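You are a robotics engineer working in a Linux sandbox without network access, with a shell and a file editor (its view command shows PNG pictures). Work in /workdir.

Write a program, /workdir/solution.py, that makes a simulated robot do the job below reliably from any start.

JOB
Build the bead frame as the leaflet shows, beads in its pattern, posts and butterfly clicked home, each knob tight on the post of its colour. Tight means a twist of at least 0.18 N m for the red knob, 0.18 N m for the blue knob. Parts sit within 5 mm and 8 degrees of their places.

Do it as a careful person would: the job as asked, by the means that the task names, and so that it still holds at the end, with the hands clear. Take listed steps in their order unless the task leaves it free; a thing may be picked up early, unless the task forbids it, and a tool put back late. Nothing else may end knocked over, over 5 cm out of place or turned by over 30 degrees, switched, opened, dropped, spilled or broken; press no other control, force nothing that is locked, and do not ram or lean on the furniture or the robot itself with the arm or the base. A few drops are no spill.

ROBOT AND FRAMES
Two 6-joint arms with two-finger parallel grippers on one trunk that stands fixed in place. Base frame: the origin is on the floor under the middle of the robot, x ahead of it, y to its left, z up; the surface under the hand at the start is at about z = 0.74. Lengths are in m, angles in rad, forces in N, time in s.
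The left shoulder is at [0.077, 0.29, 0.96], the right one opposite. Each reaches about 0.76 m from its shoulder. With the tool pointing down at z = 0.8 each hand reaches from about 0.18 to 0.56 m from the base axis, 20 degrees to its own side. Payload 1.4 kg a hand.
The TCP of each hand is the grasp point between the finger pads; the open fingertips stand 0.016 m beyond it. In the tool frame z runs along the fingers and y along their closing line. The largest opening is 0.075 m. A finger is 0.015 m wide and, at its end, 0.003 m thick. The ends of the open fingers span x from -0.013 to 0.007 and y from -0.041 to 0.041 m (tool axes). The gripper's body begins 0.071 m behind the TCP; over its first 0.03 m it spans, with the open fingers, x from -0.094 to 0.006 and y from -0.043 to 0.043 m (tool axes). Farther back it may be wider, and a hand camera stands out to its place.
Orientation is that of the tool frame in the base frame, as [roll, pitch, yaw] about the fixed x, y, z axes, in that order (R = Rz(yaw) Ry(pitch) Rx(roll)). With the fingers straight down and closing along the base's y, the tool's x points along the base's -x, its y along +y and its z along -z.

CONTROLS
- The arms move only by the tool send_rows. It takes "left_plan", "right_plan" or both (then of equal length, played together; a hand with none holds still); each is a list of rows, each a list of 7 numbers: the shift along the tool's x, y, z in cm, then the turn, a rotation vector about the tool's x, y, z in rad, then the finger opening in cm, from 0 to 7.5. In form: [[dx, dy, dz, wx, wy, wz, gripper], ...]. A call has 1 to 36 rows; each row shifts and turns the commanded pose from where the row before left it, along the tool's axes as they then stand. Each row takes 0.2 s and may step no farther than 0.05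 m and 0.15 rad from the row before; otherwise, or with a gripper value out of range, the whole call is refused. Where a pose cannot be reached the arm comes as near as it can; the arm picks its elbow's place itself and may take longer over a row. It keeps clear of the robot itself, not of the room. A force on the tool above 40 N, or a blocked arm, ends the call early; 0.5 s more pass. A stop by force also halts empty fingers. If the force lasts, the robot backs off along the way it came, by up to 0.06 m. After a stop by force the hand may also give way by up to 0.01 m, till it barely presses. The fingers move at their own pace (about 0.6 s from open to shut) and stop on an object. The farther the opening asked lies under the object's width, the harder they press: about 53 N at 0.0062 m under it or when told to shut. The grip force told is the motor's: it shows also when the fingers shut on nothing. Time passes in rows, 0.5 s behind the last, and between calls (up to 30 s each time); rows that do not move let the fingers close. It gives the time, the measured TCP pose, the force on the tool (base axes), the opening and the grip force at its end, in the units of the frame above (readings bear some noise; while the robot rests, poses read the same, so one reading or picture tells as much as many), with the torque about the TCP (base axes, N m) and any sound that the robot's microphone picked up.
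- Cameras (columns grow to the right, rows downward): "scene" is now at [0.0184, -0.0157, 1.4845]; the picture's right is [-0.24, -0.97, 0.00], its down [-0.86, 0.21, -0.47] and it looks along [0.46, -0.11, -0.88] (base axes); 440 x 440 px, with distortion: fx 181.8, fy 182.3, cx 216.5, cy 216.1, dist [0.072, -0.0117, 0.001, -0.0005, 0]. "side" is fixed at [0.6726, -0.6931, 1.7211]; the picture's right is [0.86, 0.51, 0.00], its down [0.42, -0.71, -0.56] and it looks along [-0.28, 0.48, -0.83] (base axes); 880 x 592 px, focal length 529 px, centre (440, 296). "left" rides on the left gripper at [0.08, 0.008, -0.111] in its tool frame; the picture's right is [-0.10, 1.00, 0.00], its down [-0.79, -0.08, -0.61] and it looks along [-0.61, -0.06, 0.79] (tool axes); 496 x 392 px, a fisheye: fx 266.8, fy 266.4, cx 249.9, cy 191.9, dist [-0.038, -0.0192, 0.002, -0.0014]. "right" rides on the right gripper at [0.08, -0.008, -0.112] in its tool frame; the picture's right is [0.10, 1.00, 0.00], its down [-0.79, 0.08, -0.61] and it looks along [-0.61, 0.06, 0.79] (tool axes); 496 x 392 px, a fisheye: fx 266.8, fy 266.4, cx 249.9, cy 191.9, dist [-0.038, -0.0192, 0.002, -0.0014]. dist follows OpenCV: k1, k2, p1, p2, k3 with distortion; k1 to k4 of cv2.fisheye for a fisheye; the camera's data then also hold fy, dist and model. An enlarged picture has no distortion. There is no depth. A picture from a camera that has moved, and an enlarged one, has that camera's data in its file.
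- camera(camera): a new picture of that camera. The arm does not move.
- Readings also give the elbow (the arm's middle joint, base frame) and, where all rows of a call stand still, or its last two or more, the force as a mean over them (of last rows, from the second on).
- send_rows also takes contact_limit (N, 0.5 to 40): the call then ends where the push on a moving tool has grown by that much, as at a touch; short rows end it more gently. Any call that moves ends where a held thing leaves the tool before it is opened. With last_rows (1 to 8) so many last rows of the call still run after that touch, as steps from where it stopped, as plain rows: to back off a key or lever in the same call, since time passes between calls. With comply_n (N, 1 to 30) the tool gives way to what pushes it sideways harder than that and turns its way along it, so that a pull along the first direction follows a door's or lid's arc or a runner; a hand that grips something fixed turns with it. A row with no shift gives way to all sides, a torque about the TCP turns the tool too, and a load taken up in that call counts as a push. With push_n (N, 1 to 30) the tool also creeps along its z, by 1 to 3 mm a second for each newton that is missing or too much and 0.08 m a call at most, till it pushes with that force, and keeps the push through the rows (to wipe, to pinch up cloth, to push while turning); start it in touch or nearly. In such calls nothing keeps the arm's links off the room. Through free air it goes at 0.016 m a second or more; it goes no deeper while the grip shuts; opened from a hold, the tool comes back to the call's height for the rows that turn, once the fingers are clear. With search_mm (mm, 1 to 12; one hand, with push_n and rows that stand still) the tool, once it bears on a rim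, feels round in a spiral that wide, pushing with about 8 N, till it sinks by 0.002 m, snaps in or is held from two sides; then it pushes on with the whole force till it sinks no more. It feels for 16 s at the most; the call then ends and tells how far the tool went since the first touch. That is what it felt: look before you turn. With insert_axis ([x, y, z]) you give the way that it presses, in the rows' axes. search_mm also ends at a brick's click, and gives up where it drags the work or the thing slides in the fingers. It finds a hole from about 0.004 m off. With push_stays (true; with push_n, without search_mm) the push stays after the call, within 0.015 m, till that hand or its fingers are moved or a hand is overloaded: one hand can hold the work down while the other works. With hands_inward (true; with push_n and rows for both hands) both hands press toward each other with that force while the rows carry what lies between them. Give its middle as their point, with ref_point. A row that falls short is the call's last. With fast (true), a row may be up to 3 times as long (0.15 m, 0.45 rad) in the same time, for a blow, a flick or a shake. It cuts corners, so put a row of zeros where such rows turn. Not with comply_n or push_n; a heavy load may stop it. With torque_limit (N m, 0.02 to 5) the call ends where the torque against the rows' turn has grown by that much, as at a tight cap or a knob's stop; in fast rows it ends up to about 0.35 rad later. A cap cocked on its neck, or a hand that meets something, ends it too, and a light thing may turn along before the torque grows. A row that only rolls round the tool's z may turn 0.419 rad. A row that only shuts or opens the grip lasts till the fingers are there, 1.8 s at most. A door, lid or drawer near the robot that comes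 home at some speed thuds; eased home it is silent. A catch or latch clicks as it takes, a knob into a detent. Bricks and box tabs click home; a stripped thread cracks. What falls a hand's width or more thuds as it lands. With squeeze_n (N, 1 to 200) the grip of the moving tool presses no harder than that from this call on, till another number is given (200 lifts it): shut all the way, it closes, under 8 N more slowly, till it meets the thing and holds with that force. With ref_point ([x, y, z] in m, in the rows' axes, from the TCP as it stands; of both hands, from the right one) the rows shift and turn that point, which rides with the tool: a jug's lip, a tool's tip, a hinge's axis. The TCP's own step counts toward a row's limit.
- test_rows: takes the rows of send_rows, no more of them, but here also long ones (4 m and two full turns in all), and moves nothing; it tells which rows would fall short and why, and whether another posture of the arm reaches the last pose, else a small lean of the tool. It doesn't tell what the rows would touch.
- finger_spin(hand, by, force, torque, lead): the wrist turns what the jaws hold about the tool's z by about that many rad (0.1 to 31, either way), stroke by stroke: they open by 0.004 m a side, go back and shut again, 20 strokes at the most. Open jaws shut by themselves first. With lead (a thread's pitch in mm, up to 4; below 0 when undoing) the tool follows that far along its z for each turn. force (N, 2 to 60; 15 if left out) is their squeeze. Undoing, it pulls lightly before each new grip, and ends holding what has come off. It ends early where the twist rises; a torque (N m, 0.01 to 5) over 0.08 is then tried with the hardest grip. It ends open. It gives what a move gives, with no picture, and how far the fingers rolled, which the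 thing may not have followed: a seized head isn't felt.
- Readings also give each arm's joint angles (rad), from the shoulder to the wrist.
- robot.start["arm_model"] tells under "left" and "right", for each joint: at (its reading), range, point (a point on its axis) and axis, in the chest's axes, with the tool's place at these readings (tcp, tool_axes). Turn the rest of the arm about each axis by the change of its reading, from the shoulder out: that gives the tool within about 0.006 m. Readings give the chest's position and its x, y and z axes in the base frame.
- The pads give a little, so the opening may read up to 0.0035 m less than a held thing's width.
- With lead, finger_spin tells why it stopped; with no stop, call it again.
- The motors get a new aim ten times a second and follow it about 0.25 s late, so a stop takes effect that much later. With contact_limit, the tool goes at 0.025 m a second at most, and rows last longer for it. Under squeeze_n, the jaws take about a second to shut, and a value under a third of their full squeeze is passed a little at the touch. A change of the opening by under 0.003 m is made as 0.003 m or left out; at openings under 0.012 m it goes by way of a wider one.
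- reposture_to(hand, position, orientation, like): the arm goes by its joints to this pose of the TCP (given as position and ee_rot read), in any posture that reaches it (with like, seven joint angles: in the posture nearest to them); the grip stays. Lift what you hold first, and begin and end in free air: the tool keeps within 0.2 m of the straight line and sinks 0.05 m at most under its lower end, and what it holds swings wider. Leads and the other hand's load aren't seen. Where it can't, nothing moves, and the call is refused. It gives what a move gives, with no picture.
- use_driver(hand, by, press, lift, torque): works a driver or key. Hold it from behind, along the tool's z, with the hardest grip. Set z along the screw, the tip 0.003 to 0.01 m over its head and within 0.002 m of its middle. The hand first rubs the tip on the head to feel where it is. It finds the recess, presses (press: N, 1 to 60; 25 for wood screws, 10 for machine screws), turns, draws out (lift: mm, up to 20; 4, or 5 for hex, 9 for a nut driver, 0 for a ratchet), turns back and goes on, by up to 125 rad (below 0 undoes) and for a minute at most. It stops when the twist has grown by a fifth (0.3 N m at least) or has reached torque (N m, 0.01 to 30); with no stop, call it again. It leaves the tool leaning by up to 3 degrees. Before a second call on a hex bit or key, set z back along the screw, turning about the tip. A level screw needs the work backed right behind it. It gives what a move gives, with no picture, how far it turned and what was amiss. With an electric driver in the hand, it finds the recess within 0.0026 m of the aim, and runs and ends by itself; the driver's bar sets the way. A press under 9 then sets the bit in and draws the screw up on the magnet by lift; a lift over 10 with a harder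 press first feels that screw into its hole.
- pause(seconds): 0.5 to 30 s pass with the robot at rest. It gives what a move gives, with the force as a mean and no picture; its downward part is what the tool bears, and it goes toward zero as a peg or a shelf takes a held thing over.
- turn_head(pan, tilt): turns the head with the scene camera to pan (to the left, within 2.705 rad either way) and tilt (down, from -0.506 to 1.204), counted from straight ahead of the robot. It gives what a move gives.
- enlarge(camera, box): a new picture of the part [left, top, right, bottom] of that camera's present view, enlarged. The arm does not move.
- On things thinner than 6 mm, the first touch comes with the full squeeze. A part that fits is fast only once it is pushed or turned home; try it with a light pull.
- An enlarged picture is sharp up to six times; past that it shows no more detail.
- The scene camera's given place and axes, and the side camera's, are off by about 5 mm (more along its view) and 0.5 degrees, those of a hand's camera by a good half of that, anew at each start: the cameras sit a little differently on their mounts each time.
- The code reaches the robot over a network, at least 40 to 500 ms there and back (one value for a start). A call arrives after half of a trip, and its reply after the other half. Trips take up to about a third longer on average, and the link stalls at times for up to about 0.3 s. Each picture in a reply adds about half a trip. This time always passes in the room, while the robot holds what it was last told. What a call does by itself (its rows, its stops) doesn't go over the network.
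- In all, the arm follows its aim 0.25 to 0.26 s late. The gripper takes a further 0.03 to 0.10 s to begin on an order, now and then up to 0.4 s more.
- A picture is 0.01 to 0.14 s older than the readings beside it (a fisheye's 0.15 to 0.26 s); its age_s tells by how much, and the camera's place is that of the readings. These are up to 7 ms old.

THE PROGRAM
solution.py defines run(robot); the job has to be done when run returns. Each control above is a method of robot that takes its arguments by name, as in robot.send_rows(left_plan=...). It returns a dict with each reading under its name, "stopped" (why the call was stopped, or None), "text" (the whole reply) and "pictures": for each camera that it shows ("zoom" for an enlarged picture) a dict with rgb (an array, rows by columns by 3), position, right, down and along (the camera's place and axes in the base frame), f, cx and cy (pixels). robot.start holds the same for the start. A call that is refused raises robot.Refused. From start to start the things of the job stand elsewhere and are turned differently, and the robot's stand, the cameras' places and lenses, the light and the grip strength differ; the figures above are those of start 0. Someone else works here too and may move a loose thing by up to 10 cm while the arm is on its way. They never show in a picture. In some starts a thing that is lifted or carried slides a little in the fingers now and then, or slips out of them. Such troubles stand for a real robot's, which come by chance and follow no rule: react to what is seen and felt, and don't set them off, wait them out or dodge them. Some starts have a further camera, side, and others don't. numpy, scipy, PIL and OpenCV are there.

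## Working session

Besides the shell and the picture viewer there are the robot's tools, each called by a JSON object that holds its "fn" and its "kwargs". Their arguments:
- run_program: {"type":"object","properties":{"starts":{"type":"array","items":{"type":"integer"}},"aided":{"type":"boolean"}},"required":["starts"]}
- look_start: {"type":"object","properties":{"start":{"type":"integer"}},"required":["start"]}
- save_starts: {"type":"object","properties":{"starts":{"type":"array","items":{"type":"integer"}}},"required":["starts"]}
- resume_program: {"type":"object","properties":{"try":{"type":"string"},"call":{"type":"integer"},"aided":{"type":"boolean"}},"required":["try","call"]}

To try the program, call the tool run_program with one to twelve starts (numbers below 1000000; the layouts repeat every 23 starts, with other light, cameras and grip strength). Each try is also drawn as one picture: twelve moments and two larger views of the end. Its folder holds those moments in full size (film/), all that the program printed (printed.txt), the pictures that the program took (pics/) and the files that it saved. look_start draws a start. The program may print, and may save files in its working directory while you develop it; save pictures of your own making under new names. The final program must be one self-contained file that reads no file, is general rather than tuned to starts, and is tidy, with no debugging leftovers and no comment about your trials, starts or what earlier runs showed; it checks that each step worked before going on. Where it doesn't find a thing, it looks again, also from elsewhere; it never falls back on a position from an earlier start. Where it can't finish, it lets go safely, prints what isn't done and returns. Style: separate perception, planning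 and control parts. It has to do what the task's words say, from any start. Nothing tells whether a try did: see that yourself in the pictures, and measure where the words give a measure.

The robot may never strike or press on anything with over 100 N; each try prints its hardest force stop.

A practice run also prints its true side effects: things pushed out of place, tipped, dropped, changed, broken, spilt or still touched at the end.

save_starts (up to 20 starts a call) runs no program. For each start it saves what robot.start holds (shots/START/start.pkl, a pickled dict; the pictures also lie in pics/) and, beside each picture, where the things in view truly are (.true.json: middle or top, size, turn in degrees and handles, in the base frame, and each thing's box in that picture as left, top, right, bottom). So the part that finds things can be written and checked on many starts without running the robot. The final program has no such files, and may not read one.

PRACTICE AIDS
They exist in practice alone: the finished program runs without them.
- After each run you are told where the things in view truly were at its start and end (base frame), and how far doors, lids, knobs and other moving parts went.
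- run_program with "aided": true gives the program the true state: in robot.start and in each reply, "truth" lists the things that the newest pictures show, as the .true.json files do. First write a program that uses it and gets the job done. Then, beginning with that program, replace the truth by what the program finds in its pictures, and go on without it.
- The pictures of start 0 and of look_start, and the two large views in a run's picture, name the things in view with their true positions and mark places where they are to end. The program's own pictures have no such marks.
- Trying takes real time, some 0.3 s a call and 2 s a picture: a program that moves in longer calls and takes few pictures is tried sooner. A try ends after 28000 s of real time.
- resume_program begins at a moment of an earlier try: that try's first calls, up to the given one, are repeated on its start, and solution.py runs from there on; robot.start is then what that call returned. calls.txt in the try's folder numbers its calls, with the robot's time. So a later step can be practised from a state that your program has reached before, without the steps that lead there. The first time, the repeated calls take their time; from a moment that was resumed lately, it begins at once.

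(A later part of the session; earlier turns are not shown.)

```bash
cd /workdir && cat src/i_job.py
```

```text
# ======================================================================================
# The job.
# ======================================================================================

TWIST = 0.36                             # what a knob is tightened to: twice the twist asked for, as its reading is rough
BESIDE = 0.012                           # a part that has strayed so far on its way down has missed its place


class Aim:
    """A held part on its way down to its seat. The offset is what touches have taught."""

    def __init__(self, arm, base, step, seat):
        self.arm, self.base, self.step, self.seat, self.offset = arm, base, step, seat, np.zeros(3)

    def tool(self, height):
        """The tool's pose that holds the part so far above its seat."""
        return frame(self.offset + Z * height) @ self.base.pose @ self.seat @ inverse(self.arm.load.pose)

    @property
    def miss(self):
        """From the seat to the part, at the end that goes in."""
        thing = self.arm.load.thing
        foot = thing.shape.centre * (1 - np.sign(self.seat[2, 2]))
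        return apply(thing.pose, foot) - apply(self.base.pose @ self.seat, foot) - self.offset

    @property
    def wide(self):
        """The level miss, at the worse end of a long part."""
        turn_miss = difference(self.arm.pose, self.tool(0))[5]
        return np.linalg.norm(self.miss[:2]) + abs(turn_miss) * self.arm.load.thing.shape.corners[:, 0].max()

    @property
    def height(self):
        return self.miss[2]

    def learn(self, excess):
        """The part has touched while it seemed so much too high. Pictures leave most doubt along the line of sight."""
        sight = unit((self.arm.pose @ self.arm.model.mount)[:3, 3] - apply(self.base.pose @ self.seat, Z * 0))
        self.offset = np.clip(self.offset + sight * excess / max(sight[2], 0.4), -0.008, 0.008)


class Job(Workshop):
    def __init__(self, robot):
        super().__init__(robot)
        self.steps, self.done, self.site, self.errands = [], 0, None, 3

    @property
    def mishaps(self):
        """Besides troubles and refusals: what a calculation raises when a picture gives it nothing to work on."""
        return Trouble, self.robot.Refused, ValueError, IndexError, np.linalg.LinAlgError, cv2.error

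    def persist(self, action, *arguments, tries=6):
        """Does the action, recovering and beginning it again when it runs into trouble."""
        for attempt in range(tries):
            try:
                if attempt and self.base:
                    self.recover()
                return action(*arguments)
            except self.mishaps as trouble:
                log(traceback.format_exc() * (not isinstance(trouble, Trouble)))
                print(f"Trouble: {trouble}.")
        raise Trouble("the same step has failed again and again")

    def do(self):
        self.persist(self.survey, tries=3)
        self.steps = building_steps(self.pattern)
        self.persist(self.calibrate, 6)
        self.margin = 0.02
        self.persist(self.take_stock)
        self.persist(self.set_up_base)
        self.persist(self.calibrate, 3)
        for step in self.steps:
            self.persist(self.build, step)
            self.done += 1

    # ---- getting things ready ----

    def holder(self):
        return next((arm for arm in self.arms.values() if arm.load), None)

    def shift_thing(self, plan):
        """Carries out a transfer on the table; false if there is none."""
        if plan:
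            self.put_down(self.take(plan), plan.end)
        return bool(plan)

    def bring_nearer(self, loose, goal):
        """Moves one of the loose things to a place from which it is easier to bring to the goal.

        If there is no way to do so, they may have been misjudged; they are then to be found anew.
        """
        if not any(self.shift_thing(stopover(self.models, thing, self.others(thing), self.table, goal)) for thing in loose):
            if not any(self.rake_into_reach(thing) for thing in loose if not in_stand(thing)):
                self.things = self.others(*(thing for thing in loose if thing is not self.base))
                raise Trouble(f"no {loose[0].kind} is within reach")

    def far_things(self):
        """The parts that only a rod or a post in the hand can rake nearer."""
        return [thing for thing in self.things if thing.seat is None and not in_stand(thing) and self.errands
                and beyond_fingers(self.nearest_arm(thing.centre).model, thing, self.others(thing))]

    def run_errands(self, arm):
        """Rakes such parts nearer while the hand has a tall part for it; only so many errands may go wrong."""
        for _ in range(3):
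            far = [thing for thing in self.far_things() if self.nearest_arm(thing.centre) is arm]
            if not far:
                return
            self.errands -= 1
            self.check_load(arm)
            drawn = self.rake_into_reach(far[0])
            self.errands += 1
            if not drawn:
                return

    def empty_hand(self):
        """Puts what is held on a free place of the table."""
        arm = self.holder()
        if arm:
            load = arm.load
            self.check_load(arm)
            pose = resting_place(self.models, arm.hand, load, self.others(load.thing), self.table)
            if pose is None:
                raise Trouble(f"there is no place to put the {load.thing.kind}")
            self.put_down(arm, pose)

    def clear_up_doubts(self):
        """From afar a fallen part looks much the same on any side, so a hand's camera has the last word."""
        for thing in [thing for thing in self.things if not thing.sure and thing.seat is None]:
            if thing.shape.radius < 0.05 and not self.make_sure(thing):
                self.things.remove(thing)
            elif "post" in thing.kind and not in_stand(thing):
                self.make_sure(thing)

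    def make_way(self, thing, on_site):
        """Moves a part that lies on the building site, or that the frame would hem in; true if it has done so."""
        step = next((step for step in self.steps[::-1] if step.kind == thing.kind), None)
        if step is None or in_stand(thing):
            return False
        built = frame_before(step, self.steps, self.site)
        if not on_site and not hemmed_in(self.models, thing, self.others(thing, self.base), built):
            return False
        return self.shift_thing(stopover(self.models, thing, self.others(thing), self.table, step.goal(self.site), built))

    def set_up_base(self):
        """Clears a place where both hands can work from above, and puts the base there.

        A part that is still in the way after two tries to move it rules that place out.
        """
        self.empty_hand()
        tried = []
        for _ in range(12):
            self.clear_up_doubts()
            sites = [(site, in_way) for site, in_way in building_sites(self.models, self.base, self.things, self.table)
                     if all(tried.count(thing) < 2 for thing in in_way)]
            if not sites:
                break
            self.site, in_way = sites[0]
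            suspects = [thing for thing in self.others(self.base) if thing in in_way or thing not in tried]
            moved = [thing for thing in suspects if self.make_way(thing, thing in in_way)]
            tried += set(moved + in_way)
            if moved:
                self.look_again()
            elif not in_way:
                goal = Goal([self.site], 0.02)
                if self.shift_thing(Planner(self.models, self.base, self.others(self.base)).transfer(goal)):
                    return
                self.bring_nearer([self.base], goal)
        raise Trouble("there is no room to build in")

    def fetch(self, step):
        """Gets a part for the step into a hand that can build it in."""
        goal, arm = step.goal(self.base.pose), self.holder()
        if arm and arm.load.thing.kind == step.kind and arm.load.failures < 3 and self.check_load(arm):
            if self.end_for(arm, goal) is not None:
                return arm
        self.empty_hand()
        self.clear_up_doubts()
        if not self.loose(step.kind):
            self.look_again()
            self.clear_up_doubts()
        if not self.loose(step.kind):
            if not (found := self.spot(step.kind, 0.2) or self.search(step.kind)):
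                raise Trouble(f"no {step.kind} is to be found")
            self.things.append(found)
        for _ in range(4):
            loose = sorted(self.loose(step.kind), key=lambda thing: reaches(self.models, thing.centre).min())
            plans = [plan for stick in loose if stick.shape.tall for thing in self.far_things() if (plan := errand(
                self.models, self.nearest_arm(thing.centre).hand, stick, thing, self.others(stick, thing), goal))]
            plans = plans or [plan for thing in loose
                              if (plan := Planner(self.models, thing, self.others(thing)).transfer(goal))]
            if plans:
                return self.take(min(plans, key=lambda plan: plan.cost))
            self.bring_nearer(loose, goal)
        raise Trouble(f"no {step.kind} can be brought to its place")

    # ---- aiming ----

    def end_for(self, arm, goal):
        load = arm.load
        planner = Planner(self.models, load.thing, self.others(load.thing))
        return planner.best_end(arm.hand, inverse(load.pose), load.width, goal)

    def hover(self, arm, step):
        """Brings the load to above its place, and measures it and the frame."""
        for _ in range(2):
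            end = self.end_for(arm, step.goal(self.base.pose))
            if end is None:
                raise Trouble(f"the {step.kind} sits too far askew in the hand")
            aim = Aim(arm, self.base, step, inverse(self.base.pose) @ end)
            self.travel(arm, arm.model.solve(self.showing(aim)))
            if self.size_up(aim) < 0.012:
                break
        return aim

    def showing(self, aim):
        arm, tool = aim.arm, aim.tool(aim.step.depth + HOVER + 0.016)
        if aim.step.kind == "rail":
            return tool
        head = self.cameras.pose("scene")
        return showing_pose(self.room(arm), tool, arm.load, self.others(arm.load.thing), self.base.pose, head)

    def size_up(self, aim):
        """Measures the load and the frame, and tells how far the load has moved in the fingers."""
        load, before = aim.arm.load, aim.arm.load.pose
        self.check_load(aim.arm)
        sighted = self.sight(aim)
        if (load.thing.kind in STAND_DEPTH or not sighted) and (also := self.head_views(load.thing)):
            self.check_load(aim.arm, also=also)
        elif not sighted:
            raise Trouble("the frame is not where it was seen")
        return stray(load.thing.shape, load.pose, before)

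    def sight(self, aim, just_seen=False):
        """Measures the frame under the load. The rail hides it from the hand's camera, so the head's looks at both."""
        if aim.step.kind == "rail":
            return self.check_frame("scene", just_seen) and self.watch_load(aim.arm)
        return self.check_frame(aim.arm.hand, just_seen)

    def align(self, aim):
        """Sinks to just above the first touch, looking and correcting on the way."""
        arm, rise = aim.arm, aim.step.depth + HOVER
        arm.creep(aim.tool(rise + 0.010), aim.tool(rise + 0.006))
        for extra in (0.002, 0.0, -0.001, -0.002):
            self.sight(aim, True)
            log('  miss', mm(np.r_[aim.miss, difference(arm.pose, aim.tool(0))[3:]]))
            if extra <= 0 and aim.wide < (0.0015 if aim.step.slide else 0.0008):
                break
            arm.creep(aim.tool(rise + extra))

    def aim_at_rod(self, aim):
        """A rod leans a little in its hole; this aims a bead at its top."""
        rod = min((thing for thing in self.things if thing.kind == "rod"),
                  key=lambda thing: np.linalg.norm(thing.centre - (self.base.pose @ aim.seat)[:3, 3]))
        foot, top = sorted(apply(rod.pose, np.outer((0, ROD_LENGTH), Z)), key=lambda point: point[2])
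        doubt = spread(rod.pose, [0.0003] * 3, (0.015, 0.015, 0.001), pivot=foot + Z * ROD_DEPTH / 2)
        pose = self.examine(aim.arm.hand, rod, doubt)
        if pose is not None:
            aim.offset = np.clip(apply(pose @ inverse(rod.pose), top) - top, -0.004, 0.004) * (1, 1, 0)

    # ---- building in ----

    def bear_down(self, aim, height, force=5):
        """Sinks with a light push till the part goes no farther or is at this height."""
        for _ in range(5):
            before = aim.height
            aim.arm.press(force, rows=int(np.clip((before - height) / 0.002, 4, 16)))
            log('  bear', mm(np.r_[aim.miss, 0, 0, 0]))
            if before - aim.height < 0.001 or aim.wide > BESIDE or aim.height < height + 0.002 and aim.step.slide:
                break

    def draw_out(self, aim):
        aim.arm.relax()
        aim.arm.glide(raised(aim.arm.pose, max(0.004, aim.step.depth + HOVER + 0.008 - aim.height)), step=0.008)

    def try_again(self, aim):
        """Lifts the load off and measures it anew; what touches have taught holds only if it has not slid."""
        self.draw_out(aim)
        aim.arm.glide(self.showing(aim))
        grasp = inverse(aim.arm.load.pose)
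        self.size_up(aim)
        if gap(grasp, inverse(aim.arm.load.pose))[0] > 0.003:
            aim.offset = np.zeros(3)

    def plug_in(self, aim):
        """Sets a part into its hole, as far as a light push takes it."""
        arm, step = aim.arm, aim.step
        inside = step.short + min(0.005, (step.depth - step.short) / 2)
        for attempt in range(4):
            self.align(aim)
            self.bear_down(aim, step.short - 0.002)
            touch = aim.height
            if touch > max(step.depth - 0.006, inside - 0.0008) and (attempt > 1 or not arm.load.thing.shape.tall):
                arm.press(8, 4)
                self.bear_down(aim, step.short - 0.002)
            if step.short + 0.003 < aim.height < step.depth - 0.006 and aim.wide < 0.005:
                self.bear_down(aim, step.short, 9)
            if aim.height < (step.depth - 0.009 if "post" in step.kind else inside) and aim.wide < BESIDE:
                return
            aim.learn(touch - step.depth + (0.002 if arm.load.thing.shape.tall else 0.0005))
            log('LEARNED', aim.offset * 1000)
            self.try_again(aim)
        raise Trouble(f"the {step.kind} does not go in")

    def seen_miss(self, aim):
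        """The miss as the hand's camera sees it; the readings are off by what the arm gives under a push."""
        before = self.base.pose
        self.check_load(aim.arm)
        self.sight(aim, True)
        miss = aim.miss
        self.set_base(before)
        log('  seen', mm(np.r_[miss, 0, 0, 0]))
        return miss

    def put_on_stud(self, aim):
        """Sets a knob over the end of its stud. It sinks so little there that it takes a look to tell."""
        arm, step = aim.arm, aim.step
        for _ in range(5):
            self.align(aim)
            for search in (0, 4):
                if search:
                    arm.press(8, search)
                self.bear_down(aim, step.short - 0.002)
                miss = self.seen_miss(aim)
                if miss[2] < (step.short + step.depth) / 2 and np.linalg.norm(miss[:2]) < BESIDE / 2:
                    return
            aim.learn(np.clip(miss[2] - step.depth, -0.002, 0.002))
            log('LEARNED', aim.offset * 1000)
            self.try_again(aim)
        raise Trouble(f"the {step.kind} does not go on its stud")

    def thread_on(self, aim):
        """Puts a bead over its rod, and takes it down as far as the hand has room."""
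        arm, step, load = aim.arm, aim.step, aim.arm.load
        for _ in range(4):
            self.aim_at_rod(aim)
            self.align(aim)
            self.bear_down(aim, step.depth - 0.016)
            if aim.height > step.depth - 0.010:
                arm.press(6, 6)
                self.bear_down(aim, step.depth - 0.016)
            if aim.height < step.depth - 0.010 and aim.wide < BESIDE:
                break
            self.try_again(aim)
        else:
            raise Trouble(f"the {step.kind} does not go over the rod")
        planner, end = Planner(self.models, load.thing, self.others(load.thing)), self.base.pose @ aim.seat
        height = planner.descent(arm.hand, inverse(load.pose), load.width, end, step.goal(self.base.pose))[1]
        aim.offset = np.zeros(3)
        arm.glide(aim.tool(min(height, step.depth - 0.02) + 0.002), step=0.005, contact_limit=14)
        log('  release', mm(np.r_[aim.miss, 0, 0, 0]), height)

    def lay_on(self, aim):
        """Sets the rail over both studs. Where it rests on one, more pushing would tip it and wedge it on the other."""
        arm, step = aim.arm, aim.step
        for _ in range(4):
            self.align(aim)
            for force in (5, 5, 5, 7, 9):
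                arm.press(force, rows=int(np.clip(aim.height / 0.002, 4, 16)))
                if aim.height > 0.012:
                    self.check_load(arm)
                tip = POST_PLACES["blue"] * abs(arm.load.thing.pose[2, 0])
                log('  lay', mm(np.r_[aim.miss, 0, 0, 0]), round(tip * 1000, 1))
                if not 0.0025 < aim.height < step.depth - 0.005 or tip > 0.004:
                    break
            if aim.height < 0.005 and aim.wide < BESIDE:
                return
            arm.relax()
            arm.glide(aim.tool(aim.height + tip), step=0.004, swing=0.02)
            self.try_again(aim)
        raise Trouble("the rail does not go over the studs")

    def click_home(self, arm):
        """Pushes harder and harder till the part is heard to snap in; false if it is not, or if it gives way sideways."""
        start, snaps = arm.pose, arm.snaps
        for force in (9, 13, 17, 21, 25, 30):
            if arm.snaps > snaps or np.linalg.norm(difference(arm.pose, start)[:2]) > 0.008:
                break
            arm.brace(force - 3)
            arm.press(force)
            log('  click', force, mm(difference(arm.pose, start)))
        arm.brace(0)
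        arm.press(1)
        return arm.snaps > snaps

    def set_in(self, step):
        """Fetches a part and puts it in its place; a knob is left on the start of its thread, still in the fingers."""
        arm = self.fetch(step)
        if arm.load.thing.shape.tall:
            self.run_errands(arm)
        aim, snaps = self.hover(arm, step), arm.snaps
        ways = {"rail": self.lay_on, "red knob": self.put_on_stud, "blue knob": self.put_on_stud}
        try:
            ways.get(step.kind, self.thread_on if step.slide else self.plug_in)(aim)
        except Trouble:
            arm.load.failures += 1
            if arm.width > arm.load.width - 0.008:
                self.draw_out(aim)
            raise
        down, step.part, arm.load = aim.height < 0.006, arm.load.thing, None
        step.part.seat = raised(aim.seat, step.short * step.kind.endswith("knob"))
        self.set_base(self.base.pose)
        if step.clicks:
            step.clicked = arm.snaps > snaps or down and self.click_home(arm)
            if not step.clicked:
                arm.relax()
        if not step.kind.endswith("knob"):
            self.let_go(arm)
        return arm

    def press_home(self, step):
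        """Takes hold afresh of a part that stands in its hole, and pushes it in."""
        part = step.part
        plan = Planner(self.models, part, self.others(part)).transfer(Goal([part.pose], 0.0, slant=step.slant))
        if plan is None:
            raise Trouble(f"there is no way to get hold of the {part.kind}")
        arm = self.grip(plan)
        step.clicked = self.click_home(arm)
        self.let_go(arm)
        if not step.clicked:
            part.failed_grasps.append(plan.grasp)
            raise Trouble(f"the {part.kind} has not clicked home")
        return arm

    def grip_knob(self, arm, knob):
        """Shuts the fingers on a knob on its stud, with the wrist wound back for a stroke."""
        arm.fingers(0.050)
        if not arm.at(knob):
            tools = about_knob(knob, np.arange(0, 360, 10) * DEG)
            tool = tools[np.argmax(arm.model.slack(arm.model.solve(tools)))]
            self.travel(arm, arm.model.solve(raised(tool, 0.03)))
            self.follow_knob(arm, knob)
            arm.creep(*between(arm.pose, stroke(arm.model, knob, arm.pose, 1)[0], 3))
        arm.glide(*stroke(arm.model, knob, arm.pose, 1)[::2], swing=0.14)
        self.follow_knob(arm, knob)
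        arm.creep(stroke(arm.model, knob, arm.pose, 1)[0])
        arm.fingers(0)

    def follow_knob(self, arm, knob):
        """Measures how far down the knob has come, and where it has taken the frame."""
        pose = self.examine(arm.hand, knob, spread(knob.pose, [0.003] * 3, (0.006, 0.006, 0.3), pivot=knob.centre))
        if pose is None:
            raise Trouble(f"the {knob.kind} is not to be seen on its stud")
        knob.seat = flat(*knob.seat[:2, 3], heading(inverse(self.base.pose) @ pose), pose[2, 3] - self.base.pose[2, 3])
        self.set_base(shift(*(pose - knob.pose)[:2, 3]) @ self.base.pose)

    def tighten(self, arm, tools, drag):
        """Turns through a stroke in small steps; true as soon as the twist has got high enough."""
        twists = [0.0]
        for tool in tools[1:]:
            twists.append(arm.glide(tool, swing=0.14)[arm.hand + "_moment"][2] - drag)
            if np.mean(twists[-2:]) > TWIST or twists[-1] > 1.5 * TWIST:
                log('  twists', np.round(twists[-6:], 2))
                return True
        return False

    def screw_tight(self, arm, step):
        """Turns the knob down in long strokes, and from near its seat on in small steps till it is tight."""
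        knob, drags, resists, highest = step.part, [0.08], False, step.short
        for number in range(24):
            if number or not arm.at(knob):
                self.grip_knob(arm, knob)
            height, tools = knob.seat[2, 3] - step.seat[2, 3], stroke(arm.model, knob, arm.pose, -1)[::2]
            highest = max(highest, height)
            log('  stroke', round(height * 1000, 2), resists, drags[-1])
            if highest - height < step.short - 0.0035 and not resists:
                push = {"push_n": 3} if highest - height < 0.002 else {}
                reply = arm.glide(*tools, swing=0.14, torque_limit=0.4, **push)
                drags.append(reply[arm.hand + "_moment"][2])
                resists = bool(reply["stopped"]) or drags[-1] > 0.28
            elif self.tighten(arm, tools, np.clip(np.median(drags), 0.04, 0.15)):
                arm.fingers(0.050)
                self.back_away(arm, 0.03)
                knob.seat = frame(step.seat[:3, 3], knob.seat[:3, :3])
                return
            else:
                resists = False
        raise Trouble(f"the {knob.kind} does not get tight")

    def reclaim(self, step):
        """After a mishap with a part that was let go in its place: it counts as loose again if it turns up elsewhere."""
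        step.setbacks += 1
        if found := self.spot(step.kind, 0.5) or step.setbacks == 2 and self.search(step.kind):
            self.things = self.others(step.part) + [found]
            step.part, step.clicked, step.setbacks = None, False, 0

    def build(self, step):
        """Does one step of the leaflet, or what is left of it after a mishap."""
        if step.part:
            self.reclaim(step)
        elif step is self.steps[0] and stray(self.base.shape, self.base.pose, self.site) > 0.03:
            self.set_up_base()
        arm = self.nearest_arm(step.part.centre) if step.part else self.set_in(step)
        if step.kind.endswith("knob"):
            self.screw_tight(arm, step)
        if step.clicks and not step.clicked:
            arm = self.press_home(step)
        self.inspect(arm, step)

    def inspect(self, arm, step):
        """Looks whether the part, now let go, sits in its place."""
        part = step.part
        for _ in self.viewpoints(arm, part, 3):
            if self.check_frame(arm.hand) and self.find_again(arm, part):
                off = part.centre - apply(self.base.pose @ step.seat, part.shape.centre)
                log('RESULT', part.kind, mm(np.r_[off, 0, 0, 0]))
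                self.set_base(self.base.pose)
                sight = unit(part.centre - self.cameras.pose(arm.hand)[:3, 3])
                if np.linalg.norm(off - 0.5 * sight * (off @ sight)) < 0.005:
                    return
        raise Trouble(f"the {part.kind} is not in its place")

    def wind_up(self):
        """Leaves the hands empty and clear, and says what is left to do."""
        for action in [self.empty_hand] + [functools.partial(self.park, arm) for arm in self.arms.values()]:
            try:
                action()
            except self.mishaps as trouble:
                print(f"Trouble: {trouble}.")
        left = [step.kind for step in self.steps[self.done:]] if self.steps else ["everything"]
        print("Not built in: " + ", ".join(left) + "." if left else "The bead frame is built.")


def run(robot):
    job = Job(robot)
    try:
        job.do()
    except Trouble as trouble:
        print(f"Giving up: {trouble}.")
    job.wind_up()
```

```bash
cd /workdir && cat src/f_planning.py
```

```text
# ======================================================================================
# Planning: clearances, paths, grasps, and where to put things.
# ======================================================================================

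ROOMY, TIGHT = 0.013, 0.0015             # clearance in free moves, and the least next to a part
SPARE = 0.009                            # between an open finger and the part it is about to take
ALOFT = np.array([[0.0, 1.3, 1.3, 1.57], [0.3, 1.0, 0.9, 1.57]])         # middle joints that carry the hand over the frame
JOINT_LEVERS = np.array([0.45, 0.45, 0.35, 0.22, 0.16, 0.12])
FINGER_SKIN = np.vstack([skin(gripper_solids(0)[2:3], 0.006), skin(gripper_solids(0)[3:4], 0.010)])
HAND_SKIN = {hand: np.vstack([skin(PALM, 0.013), skin(camera_solids(hand), 0.008)]) for hand in SIDES}
RANDOM = np.random.default_rng(0)
TRUNK = {hand: trunk_bodies(hand) for hand in SIDES}


def strain(model, tools):
    """A cost for tool poses that bring joints near the ends of their ranges; infinite beyond them."""
    margin = model.slack(model.solve(tools))
    return np.where(margin > 0.05, 3 * np.clip(1 - margin / 0.3, 0, 1) ** 2, np.inf)


def raised(poses, height):
    return shift(z=height) @ poses


class Room:
    """What one arm has to keep clear of, at one or more openings and perhaps with a load (thing, pose in the tool)."""

    def __init__(self, model, things, openings, load=None, margin=ROOMY):
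        self.model, self.margin, self.far = model, margin, margin + 0.012
        finger = np.vstack([FINGER_SKIN + Y * opening / 2 for opening in np.atleast_1d(openings)])
        self.hand = np.vstack([finger, finger * (1, -1, 1), HAND_SKIN[model.hand]])
        self.points = np.vstack([self.hand, apply(load[1], load[0].shape.skin)]) if load else self.hand
        self.bodies = bodies_of(things) + TRUNK[model.hand]
        boxes = np.array([apply(pose, solid.bounds) for pose, solid in self.bodies])
        self.low, self.high = boxes.min(1) - self.far, boxes.max(1) + self.far

    def clearance(self, joints):
        """The distance to the nearest obstacle for each posture."""
        tools, (_, elbow, end, wrist, motor) = forward(self.model.hand, joints)
        links = [elbow + (end - elbow) * t for t in (0.3, 0.5, 0.7, 0.85, 1)] + [(end + wrist) / 2, wrist, motor]
        tools, links = self.model.root @ tools, apply(self.model.root, np.stack(links, 1))
        least, inner = np.full(len(joints), self.far), (tools[:, 0, 3] < 0.37) & (tools[:, 2, 3] < 0.92)
        if inner.any():
            read = forward(self.model.hand, self.model.rough_reading(joints[inner]))[0]
            least[inner] = np.minimum(self.far, 0.004 + 3 * BUMPER.distance(apply(read, self.hand[::3])).min(1))
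        for points, radius in ((apply(tools, self.points), 0.0), (links, 0.053)):
            low, high = points.min(1) - radius, points.max(1) + radius
            least = np.minimum(least, low[:, 2] - TABLE)
            close = ((low[None] < self.high[:, None]) & (high[None] > self.low[:, None])).all(-1)
            for i in np.flatnonzero(close.any(1)):
                (pose, solid), rows = self.bodies[i], np.flatnonzero(close[i])
                some = points[rows]
                row, column = np.nonzero(((some > self.low[i] - radius) & (some < self.high[i] + radius)).all(-1))
                np.minimum.at(least, rows[row], solid.distance(apply(inverse(pose), some[row, column])) - radius)
        return least

    def clearance_at(self, tools, slack=0.03):
        """The same for tool poses; negative where one is out of reach."""
        joints = self.model.solve(np.reshape(tools, (-1, 4, 4)))
        return np.where(self.model.slack(joints) > slack, self.clearance(joints), -1)

    def way_out(self, tool, least=0.03, roomy=ROOMY):
        """The end of a straight move from a tight place into the open, or None."""
        back, inward = -tool[:3, 2], tool[:3, 0]
        steps = np.r_[0, 0.006, np.arange(0.012, 0.14 if roomy == ROOMY else 0.2, 0.012)]
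        slack = min(0.03, self.model.slack(self.model.solve(tool)) - 0.02)
        for way in (back, Z, unit(back + Z), unit(back + inward), inward):
            tools = np.array([frame(way * step) @ tool for step in steps])
            clear = self.clearance_at(tools[:7], slack)
            if not (clear[-1] > roomy and least <= steps[6]) and clear[1:].min() > min(0, clear[0] - 0.001):
                clear = np.r_[clear, self.clearance_at(tools[7:], slack)]
            passable = np.cumprod(clear >= min(clear[0] - 0.0005, 0.003)) > 0
            free = np.flatnonzero(passable & (clear > roomy) & (steps[:len(clear)] >= least))
            if len(free):
                return tools[free[0]]
        return None

    def exits(self, start, goal):
        """Postures that are likely to lead out of tight places, or over everything."""
        tools = self.model.tool(np.array([start, goal]))
        steps = (0.03, 0.06, 0.1, 0.17, 0.25)
        beside = [frame(way * step) @ tool for tool in tools for step in steps
                  for aside in (tool[:3, 0], -tool[:3, 0], -tool[:3, 2]) for way in (aside, unit(Z + aside))]
        above = [raised(tool, step) for tool in tools for step in steps]
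        aloft = [np.r_[joints[0], pitches, joints[5]] for joints in np.linspace(start, goal, 4) for pitches in ALOFT]
        return np.vstack([self.model.solve(np.array(beside + above)), aloft])

    def path(self, start, goal):
        """Postures that lead from start to goal through the open, or None.

        It tries the shortest route through scattered postures; where that is blocked, ways near by get a toll.
        """
        ends = self.clearance(np.array([start, goal])) - 0.001

        def spare(joints):
            allowed = np.full(len(joints), self.margin)
            for end, clear in zip((start, goal), ends):
                away = np.linalg.norm((joints - end) * JOINT_LEVERS, axis=1)
                allowed = np.minimum(allowed, clear + 0.03 * away + 0.12 * np.maximum(away - 0.08, 0))
            return self.clearance(joints) - allowed

        def blockage(a, b):
            joints = np.linspace(a, b, int(np.linalg.norm((a - b) * JOINT_LEVERS) / 0.010) + 3)
            for some in (joints[2::5], joints):
                if (room := spare(some)).min() < 0:
                    return some[np.argmin(room)]
            return None

        def toll(place):
            away = np.linalg.norm((nodes - place) * JOINT_LEVERS, axis=1)
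            return 0.04 * (away[:, None] + away - lengths < 0.015)

        verdicts = {(0, 1): blockage(start, goal)}
        nodes, more = np.array([start, goal]), self.exits(start, goal)
        if verdicts[0, 1] is None:
            return nodes
        for scatter in (0.15, 0.25, 0.35, 0.5, 0.7):
            middles = start + (goal - start) * np.clip(RANDOM.uniform(-0.2, 1.2, (90, 1)), 0, 1)
            more = np.vstack([more, middles + RANDOM.normal(size=middles.shape) * scatter * (0.7, 1, 1, 1, 0.5, 1)])
            nodes, more = np.vstack([nodes, more[(self.model.slack(more) > 0.07) & (spare(more) > 0.001)]]), more[:0]
            lengths = np.linalg.norm((nodes[:, None] - nodes) * JOINT_LEVERS, axis=2)
            costs = lengths + 0.02 + sum(toll(place) for place in verdicts.values() if place is not None)
            for _ in range(70):
                for (i, j), place in verdicts.items():
                    costs[i, j] = costs[j, i] = lengths[i, j] if place is None else np.inf
                before = dijkstra(costs, indices=0, return_predecessors=True)[1]
                if before[1] < 0:
                    break
                route = [1]
                while route[0] != 0:
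                    route.insert(0, before[route[0]])
                for edge in (tuple(sorted(pair)) for pair in zip(route, route[1:])):
                    if edge not in verdicts:
                        verdicts[edge] = blockage(nodes[edge[0]], nodes[edge[1]])
                    if verdicts[edge] is not None:
                        costs += toll(verdicts[edge])
                        break
                else:
                    return nodes[route]
        return None


@functools.lru_cache
def grasps_of(kind):
    """All ways to hold a part: the tool's poses in its frame, the widths between the pads, and costs."""
    poses, widths, costs = [], [], []
    angles = np.arange(0, 360, 5) * DEG
    for (point, axis, width, cost), sign in itertools.product(SHAPES[kind].pinches, (1, -1)):
        down = -Z if abs(axis[2]) < 0.5 else X
        axes = np.c_[np.cross(sign * axis, down), sign * axis, down] @ spins(1, angles)
        for short, extra in ((0, 0), (0.005, 0.4), (0.009, 1.5), (0.0125, 3)):
            poses += [frame(point - short * a[:, 2], a) for a in axes]
            widths += [width] * len(axes)
            costs += [cost + extra] * len(axes)
    poses, costs = np.array(poses), np.array(costs)
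    if SHAPES[kind].tall:                                       # the camera should see past a tall part to its foot
        eyes = unit(apply(poses, CAMERA_PLACE[None])[:, 0])
        costs += 4 * np.clip(1 - np.hypot(eyes[:, 0], eyes[:, 1]) / 0.3, 0, 1)
    return poses, np.array(widths), costs


def slant_cost(tools, most=70 * DEG):
    slant = np.arccos(np.clip(-tools[..., 2, 2], -1, 1))
    return np.where(slant < most, slant ** 2, np.inf)


class Goal:
    """Where a part is to go: its equal end poses, and how far above them it comes in.

    slide: how far it may slide down by itself. slant: how far from straight down the hand may point.
    """

    def __init__(self, poses, rise, slide=0.0, slant=70 * DEG):
        self.poses, self.rise, self.slide, self.slant = np.array(poses), rise, slide, slant


class Transfer:
    """A plan to take a thing with one hand and bring it to one of a goal's poses."""

    def __init__(self, cost, hand, thing, grasp, width, end):
        self.cost, self.hand, self.thing, self.grasp, self.width, self.end = cost, hand, thing, grasp, width, end


class Load:
    """A thing in a hand: its pose in the tool frame, and its width between the pads."""

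    def __init__(self, thing, pose, width):
        self.thing, self.pose, self.width, self.failures = thing, pose, width, 0


def opening_for(width, spare=SPARE):
    return min(WIDEST, width + 2 * spare)


def in_stand(thing):
    return thing.kind in STAND_DEPTH and lean(thing.pose) < 0.5


def lift_height(thing):
    """How far a thing must rise to come free of the table, or of the stand it is in."""
    return STAND_DEPTH[thing.kind] + 0.016 if in_stand(thing) else 0.024


def wriggle(tool, thing):
    """Tool poses that draw a part slowly out of its stand, rocking it about its foot so that it does not wedge."""
    foot = frame(thing.centre - Z * (thing.shape.centre[2] - STAND_DEPTH[thing.kind] / 2))
    heights = np.arange(0.0013, STAND_DEPTH[thing.kind] + 0.005, 0.0013)
    return [nudged(foot, np.array([0, 0, height, 0.018 * np.sin(1.1 * i), 0.018 * np.cos(1.1 * i), 0])) @ inverse(foot) @ tool
            for i, height in enumerate(heights)]


def tightness(clearance):
    return 3 * max(0, 1 - clearance / 0.008) ** 2 if clearance > TIGHT else np.inf


class Planner:
    """Chooses hand and grasp for one thing among the others."""

    def __init__(self, models, thing, others):
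        self.models, self.thing, self.others = models, thing, others
        grasps, self.widths, costs = grasps_of(thing.kind)
        tools = thing.pose @ grasps
        tips = apply(tools, np.array([(x, 0, z) for x, z, _ in FINGER[:2]]))[..., 2].min(1)
        tips -= np.abs(tools[:, 2, 1]) * (self.widths / 2 + SPARE + 0.003)
        rises = np.maximum(0, TABLE + 0.0025 - tips)                             # that keep the fingertips off the table
        self.grasps, self.costs = grasps.copy(), costs + np.where(rises < 0.007, 500 * rises, np.inf)
        self.grasps[:, :3, 3] += np.outer(rises, thing.pose[2, :3])
        for failed in thing.failed_grasps:
            self.costs = self.costs + 2.0 * (np.einsum("nij,ij->n", self.grasps[:, :3, :3], failed[:3, :3]) > 2.85)
        self.taking, self.placing = {}, {}

    def taking_cost(self, hand, index):
        """The cost of the tightness around a grasp where the thing is now, with the fingers open and shut."""
        if (hand, index) not in self.taking:
            tool, width = self.thing.pose @ self.grasps[index], self.widths[index]
            room = Room(self.models[hand], self.others + [self.thing], opening_for(width))
            cost = tightness(room.clearance_at(tool)[0] + (0.002 if width > 0.058 else 0))
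            if cost < np.inf:
                lifting = np.array([raised(tool, share * lift_height(self.thing)) for share in (0, 0.5, 1)])
                shut = Room(self.models[hand], self.others, width).clearance_at(lifting)
                cost = max(cost, tightness(shut[0]))
                if shut.min() < TIGHT or room.way_out(tool) is None:
                    cost = np.inf
            self.taking[hand, index] = cost
        return self.taking[hand, index]

    def descent(self, hand, grasp, width, end, goal):
        """The cost of bringing the thing down to an end pose, and how far above it the hand has to let go."""
        tool = end @ grasp
        key = (hand, width, goal.rise) + tuple(np.round(tool[:3].ravel(), 4) + 0.0)
        if key not in self.placing:
            heights = np.linspace(goal.rise + 0.008, 0, int(goal.rise / 0.008) + 2)
            room = Room(self.models[hand], self.others, (width, opening_for(width, 0.005)))
            clear = room.clearance_at(np.array([raised(tool, h) for h in heights]))
            limits = np.where(heights <= goal.slide, 0.005, TIGHT) if goal.slide else TIGHT
            count = int(np.cumprod(clear > limits).sum())
            cost, above = np.inf, heights[max(count - 1, 0)]
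            if count and above <= goal.slide:
                placed = Thing(self.thing.kind, end)
                after = Room(self.models[hand], self.others + [placed], opening_for(width, 0.005))
                if after.way_out(raised(tool, above), 0.01) is not None:
                    cost = tightness(clear[:count].min()) + 25 * above
            self.placing[key] = cost, above
        return self.placing[key]

    def end_costs(self, hand, grasps, goal):
        """The costs of posture for each grasp (rows) at each of the goal's poses (columns)."""
        tools = goal.poses[None] @ grasps[:, None]
        costs = slant_cost(tools, goal.slant)
        some = np.isfinite(costs)
        costs[some] += np.maximum(*(strain(self.models[hand], raised(tools[some], h))
                                    for h in (goal.slide, goal.rise + 0.012)))
        return costs

    def transfer(self, goal, hands=SIDES, effort=250):
        """The best direct way to bring the thing to the goal, or None."""
        options = []
        tools = self.thing.pose @ self.grasps
        for hand in hands:
            costs = self.costs + slant_cost(tools)
< truncated lines 281-416 >
...0 * np.clip(posts.min(2).max(1) - 0.325, 0, 1)
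    costs += 40 * np.clip(0.035 - edge, 0, 1) + 40 * np.clip(0.05 - room[:, fixed].min(1), 0, 1)
    for thing in others:
        taking = reaches(models, thing.centre)
        placing = posts.max(1) if "post" in thing.kind else rods
        if thing.kind not in ("stand", "leaflet") and "knob" not in thing.kind:
            effort = 5 * np.clip(taking - 0.55, 0, 1) + 5 * np.clip(placing - 0.42, 0, 1)
            costs += np.minimum(np.where((taking < 0.68) & (placing < 0.60), effort, np.inf).min(1),
                                1.5 + 3 * (thing.kind in STAND_DEPTH))
    costs[(edge < 0.012) | (in_way & fixed).any(1) | (posts.min(2).max(1) > KNOB_REACH) | (posts.min((1, 2)) < 0.22)] = np.inf
    return [(poses[i], [thing for thing, hit in zip(others, in_way[i]) if hit])
            for i in np.argsort(costs) if costs[i] < np.inf]


def hemmed_in(models, thing, others, built):
    """Whether the built parts will make it much harder to take the thing from where it lies."""
    if np.linalg.norm(thing.centre - built[0].centre) > 0.3:
        return False
    now, later = (Planner(models, thing, others + more).transfer(Goal([thing.pose], 0.0)) for more in ([], built))
    return bool(now) and (not later or later.cost > now.cost + 3)


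def setting_down(shape, pose, tipped):
    """The goal of leaving a part at this pose; tipped, a squat one may also be let go aslant, to fall flat by itself."""
    poses = pose @ shape.twins
    if tipped and shape.radius < 0.035:
        tips = [frame(shape.centre) @ turn(axis * angle * DEG) @ frame(-shape.centre)
                for axis in (X, Y) for angle in (-22, 22)]
        poses = np.vstack([poses] + [poses @ tip for tip in tips])
        poses[:, 2, 3] += TABLE - apply(poses, shape.corners)[..., 2].min(1)
    return Goal(poses, 0.02, 0.008 * (tipped or lean(pose) > 1))


def settled(shape, pose):
    """The pose in which a part comes to rest when it is let go on the table at this one."""
    ups = np.array([twin[:3, :3] @ rest[2, :3] for rest in shape.rests for twin in shape.twins])
    up = pose[:3, :3] @ ups[np.argmax(ups @ pose[2, :3])]
    axis = np.cross(up, Z)
    fall = turn(axis / np.sinc(np.arccos(min(up[2], 1)) / np.pi))
    pose = frame(apply(pose, shape.centre)) @ fall @ frame(axes=pose[:3, :3]) @ frame(-shape.centre)
    return raised(pose, TABLE - apply(pose, shape.corners)[:, 2].min())


def stopover(models, thing, others, table, goal, keep_clear=()):
    """A transfer to a free place on the table from which the thing can go on to the goal, or at least nearer to that."""
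    shape, planner = thing.shape, Planner(models, thing, others)
    floor = Floor(others + list(keep_clear), table)
    places = np.array([(x, y) for x in np.arange(0.22, 0.62, 0.02) for y in np.arange(-0.8, 0.6, 0.02)])
    tall = np.array([apply(other.pose, other.shape.corners)[:, 2].max() > TABLE + 0.06 or other in keep_clear
                     for other in floor.things])
    target = reaches(models, goal.poses[0, :3, 3])
    beyond = 100 * (target - KNOB_REACH) if goal.slant < 0.1 else 10 * (target - 0.47)
    onward = (8 * np.abs(reaches(models, places) - 0.34) + np.maximum(beyond, 0)).min(1)
    giving = (8 * np.clip(reaches(models, places) - 0.42, 0, 1) + 100 * (reaches(models, places) > 0.66) + 20 * np.clip(
        reaches(models, thing.centre) - max(0.6, reaches(models, thing.centre).min()), 0, 1)).min(1)
    fallback, righted = None, False
    rests = [rest for rest in shape.rests if lean(rest) < lean(thing.pose) + 0.5 or len(shape.rests) == 1]
    for rest in sorted(rests, key=lean):
        round_ = lean(rest) < 0.1 and shape.order > 4
        yaws = np.arange(0, 360 / shape.order if lean(rest) < 0.1 else 360, 30) * DEG
        options = []
        for yaw in yaws[:1] if round_ else yaws:
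            poses = np.array([shift(*place) for place in places]) @ flat(0, 0, yaw) @ rest
            room, edge = floor.room(shape, poses)
            costs = onward + giving + np.linalg.norm(places - thing.centre[:2], axis=1)
            costs += 60 * np.clip(np.where(tall, 0.075, 0.04) - room, 0, 1).max(1) + 50 * np.clip(0.06 - edge, 0, 1)
            costs[(room < np.where(tall, 0.03, 0.02)).any(1) | (edge < 0.015)] = np.inf
            for _ in range(8):
                options.append((costs.min(), poses[np.argmin(costs)]))
                costs[np.linalg.norm(places - places[np.argmin(costs)], axis=1) < 0.05] = np.inf
        for cost, pose in sorted(options, key=lambda option: option[0])[:16]:
            tipped = abs(abs(rest[2, 2]) - abs(thing.pose[2, 2])) > 0.5
            if plan := cost < 50 and planner.transfer(setting_down(shape, pose, tipped), effort=80):
                then = Planner(models, Thing(thing.kind, settled(shape, plan.end)), others + list(keep_clear))
                upright = setting_down(shape, flat(*then.thing.centre[:2], 0), True)
                to_right = not righted and shape.radius < 0.05 and lean(rest) > 1
                if then.transfer(goal, effort=80) or to_right and then.transfer(upright, effort=80):
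                    return plan
                fallback, righted = fallback or plan, righted or lean(rest) < 0.1
    return fallback or None


def resting_place(models, hand, load, others, table):
    """A free place on the table where the hand can put what it holds, at worst just as it is held; or None."""
    shape, floor, options = load.thing.shape, Floor(others, table), []
    as_held = frame(axes=load.thing.pose[:3, :3]) @ frame(-shape.centre)
    as_held = raised(as_held, -apply(as_held, shape.corners)[:, 2].min())
    places = np.array([(x, y) for x in np.arange(0.22, 0.62, 0.02) for y in np.arange(-0.8, 0.6, 0.02)])
    places = places[np.abs(models[hand].reach(places) - 0.38) < 0.15]
    for rest, yaw in itertools.product(shape.rests + [as_held], np.arange(0, 360, 30) * DEG):
        poses = np.array([shift(*place) for place in places]) @ flat(0, 0, yaw) @ rest
        room, edge = floor.room(shape, poses)
        costs = 5 * np.abs(models[hand].reach(places) - 0.36) + 60 * np.clip(0.07 - np.minimum(room.min(1), edge), 0, 1)
        costs += (20 if rest is as_held else 3 * lean(rest)) + RANDOM.uniform(0, 0.2, len(costs))
        options += [(costs[i], poses[i]) for i in np.argsort(costs)[:12:4] if min(room[i].min(), edge[i]) > 0.015]
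    planner = Planner(models, load.thing, others)
    for _, pose in sorted(options, key=lambda option: option[0]):
        end = planner.best_end(hand, inverse(load.pose), load.width, Goal(pose @ shape.twins, 0.03, 0.022))
        if end is not None:
            return end
    return None


def finger_strokes(thing, length, azimuth, hooks):
    """Costs and tool poses with which shut fingers draw the thing nearer by its far rim.

    Rolled on its side, the hand can lie flatter and so reach farther than it can for a grasp.
    The hook is how far the fingertips get below the rim; short of the rim, they press on the top.
    """
    corners = apply(thing.pose, thing.shape.solids[0].corners if thing.shape.bar else thing.shape.corners) - thing.centre
    outward = flat(0, 0, azimuth)[:3, 0]
    steps = np.linspace(0, length + 0.005, 7)
    for hook, slant, roll in itertools.product(hooks, np.arange(44, 70, 3) * DEG,
                                               np.array([90, -90, 105, -105, 75, -75]) * DEG):
        slope = 83 * DEG - slant
        rim = corners[np.argmax(corners @ (outward * np.sin(slope) + Z * np.cos(slope)))]
        start = thing.centre + outward * (rim @ outward + hook / np.tan(slope)) + Z * (rim[2] + 0.003 - max(hook, 0.005))
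        tools = np.tile(np.eye(4), (len(steps), 1, 1))
        tools[:, :3, :3] = spins(2, azimuth) @ spins(1, 1.5 * steps - slant) @ DOWN @ spins(2, roll)
        tools[:, :3, 3] = start - np.outer(steps, outward)
        yield slant ** 2 - 200 * hook + 3 * abs(np.cos(roll)), tools @ shift(z=-FINGERTIP)


def stick_strokes(thing, length, azimuth, load):
    """Costs and tool poses with which the foot of a tall load, leaning outward, draws the thing nearer."""
    far = (apply(inverse(flat(*thing.centre[:2], azimuth)) @ thing.pose, thing.shape.corners)).max(0)
    axis = load.pose[:3, 2] * np.sign(load.pose[2, 2])
    for tilt in np.arange(0, 41, 5) * DEG:
        tool = frame(axes=spins(1, -np.arctan2(axis[0], axis[2]) - tilt) @ DOWN)
        points = apply(tool @ load.pose, np.vstack([load.thing.shape.skin, load.thing.shape.corners]))
        points, tool = points + Z * (lift := 0.006 - points[:, 2].min()), raised(tool, lift)
        foot = points[points[:, 2] < far[2] + 0.004]
        tool = shift(far[0] + 0.008 - foot[:, 0].min(), -(foot[:, 1].min() + foot[:, 1].max()) / 2) @ tool
        yield 3 * abs(tilt - 0.3), np.array([flat(*thing.centre[:2], azimuth) @ shift(-step) @ tool
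                                             for step in np.linspace(0, length + 0.008, 7)])


def rake(model, thing, others, load=None, hooks=(0.009, 0.006, 0.003, 0.0, -0.002, -0.004), slack=0.2):
    """The tool's poses as a hand, empty or with a tall load, comes down and rakes a thing, and the thing's way.

    A far thing is drawn nearer; a long bar that lies against the robot is pushed away from it.
    From the first and the last of the poses the hand's camera sees the thing.
    """
    floor, options, above = Floor(others, None), [], 0.055 if load else 0.03
    room = Room(model, others, load.width, (load.thing, load.pose)) if load else Room(model, others, 0.0)
    for length, swerve in itertools.product((0.08, 0.06, 0.04), np.array([0, 12, -12, 24, -24]) * DEG):
        azimuth = np.arctan2(*(thing.centre - shoulder(model.hand))[1::-1]) + swerve
        if thing.shape.bar and thing.centre[0] < 0.3:
            azimuth = heading(thing.pose) + np.pi / 2 * np.sign(thing.pose[1, 0])
        way = -length * flat(0, 0, azimuth)[:3, 0]
        passed = np.array([frame(way * share) @ thing.pose for share in (0.5, 0.75, 1)])
        if floor.distances_to(thing.shape, passed).min() > 0.010:
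            strokes = stick_strokes(thing, length, azimuth, load) if load else finger_strokes(thing, length, azimuth, hooks)
            options += [(cost - 25 * length + abs(swerve), tools, way) for cost, tools in strokes]
    for _, tools, way in sorted(options, key=lambda option: option[0]):
        if model.slack(model.solve(tools)).min() > (slack if load else 0.06) and all(
                room.clearance_at(some).min() > 0.005 for some in (tools[::6], tools[1:6], raised(tools[::6], above))):
            tools = [raised(tools[0], above * share) for share in (1, 0.7, 0.4, 0.2)] + [*tools, raised(tools[-1], above)]
            if not load:
                return np.array(tools), way
            for aside in (frame(side * unit(np.cross(way, Z))) for side in (0.06, -0.06)):
                if all(room.clearance_at(between(tool, aside @ tool, 4)).min() > 0.005 for tool in (tools[0], tools[-1])):
                    return np.array([aside @ tools[0], *tools, aside @ tools[-1]]), way
    return None


def beyond_fingers(model, thing, others):
    """Whether a small thing lies so far off that even fingertips cannot hook it, once the rods and posts are gone."""
    low = [other for other in others if not other.shape.tall or other.kind == "leaflet"]
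    return thing.shape.radius < 0.05 and model.reach(thing.centre) > 0.67 and not rake(model, thing, low, hooks=(0.005,))


def errand(models, hand, stick, thing, others, goal):
    """A transfer of a tall part to its goal by a grasp that lets it rake the far thing nearer on the way; or None."""
    for slant in np.array([20, 30, 40, 50]) * DEG:
        planner = Planner(models, stick, others + [thing])
        tools = stick.pose @ planner.grasps
        planner.costs[(tools[:, 2, 0] > -np.sin(slant - 0.02)) | (tools[:, 2, 3] < TABLE + 0.11)] = np.inf
        plan = planner.transfer(goal, [hand])
        if plan and rake(models[hand], thing, others, Load(stick, inverse(plan.grasp), plan.width), slack=0.22):
            return plan
    return None


def lookouts(room, points, things, count, farthest=0.45):
    """Varied postures in the open from which the hand's camera sees most of the points."""
    target = points.mean(0)
    joints = RANDOM.uniform((-1.2, -0.2, 0.8, 0.2, 1.2, -1.5), (1.2, 1.3, 2.2, 1.4, 1.95, 1.5), (6000, 6))
    tools = room.model.tool(joints)
    cameras = tools @ room.model.mount
    rays = target - cameras[:, :3, 3]
    distances = np.linalg.norm(rays, axis=1)
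    good = ((unit(rays) * cameras[:, :3, 2]).sum(1) > np.cos(32 * DEG)) & (unit(rays)[:, 2] < -0.5) & (distances > 0.16)
    good &= (tools[:, 2, 2] < -0.6) & (tools[:, 0, 3] > 0.2)
    good = np.flatnonzero(good & (distances < max(farthest, np.min(distances[good], initial=9) + 0.1)))[:250]
    good = good[room.clearance(joints[good]) > room.margin + 0.005] if len(good) else good
    hand, shares = gripper_solids(WIDEST), []
    for i in good:
        seen = unit(apply(inverse(cameras[i]), points))[:, 2] > np.cos(42 * DEG)
        shares.append((seen & ~hidden(cameras[i, :3, 3], points, [(tools[i], s) for s in hand] + bodies_of(things))).mean())
    chosen, shares = [], np.array(shares)
    while len(chosen) < count and shares.max(initial=0) > 0.3:
        gaps = [np.linalg.norm((joints[good] - other) * (1, 1, 1, 1, 1, 0.5), axis=1) for other in chosen]
        apart = np.min(gaps, 0) if chosen else 0
        best = np.argmax((2 * np.minimum(shares, 0.8) - 2 * distances[good] + np.minimum(apart, 1.0)) - 9 * (shares <= 0.3))
        chosen.append(joints[good[best]])
        shares[best] = 0
    return chosen


def showing_pose(room, tool, load, things, base, head):
    """A pose near the tool's in which the cameras see the load against a background of another colour."""
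    options, model = [], room.model
    for along, across in itertools.product((0, 0.05, -0.05)[:1 + 2 * ("post" in load.thing.kind)],
                                           (0, 0.04, -0.04, 0.065, -0.065)):
        pose = frame(base[:3, :2] @ (along, across)) @ tool
        if room.clearance_at(between(tool, pose, 6)).min() > 0.008:
            views = [blank_view(pose @ model.mount, [(pose, solid) for solid in gripper_solids(load.width)])]
            views += [blank_view(head, arm_bodies(model, model.solve(pose), load.width))] * int(load.thing.shape.tall)
            bodies, merit = Thing(load.thing.kind, pose @ load.pose).bodies(), 0
            foot = min(apply(place, solid.corners)[:, 2].min() for place, solid in bodies)
            foot += TENON * ("post" in load.thing.kind)
            for view in views:
                heights = outline(view, bodies, bodies_of(things) + view.blinds)[0][:, 2]
                merit += np.sqrt(len(heights) + 5 * (heights < foot + 0.02).sum())
            options.append((merit * (1 - np.hypot(along, across)), pose))
    return max(options, key=lambda option: option[0], default=(0, tool))[1]
```

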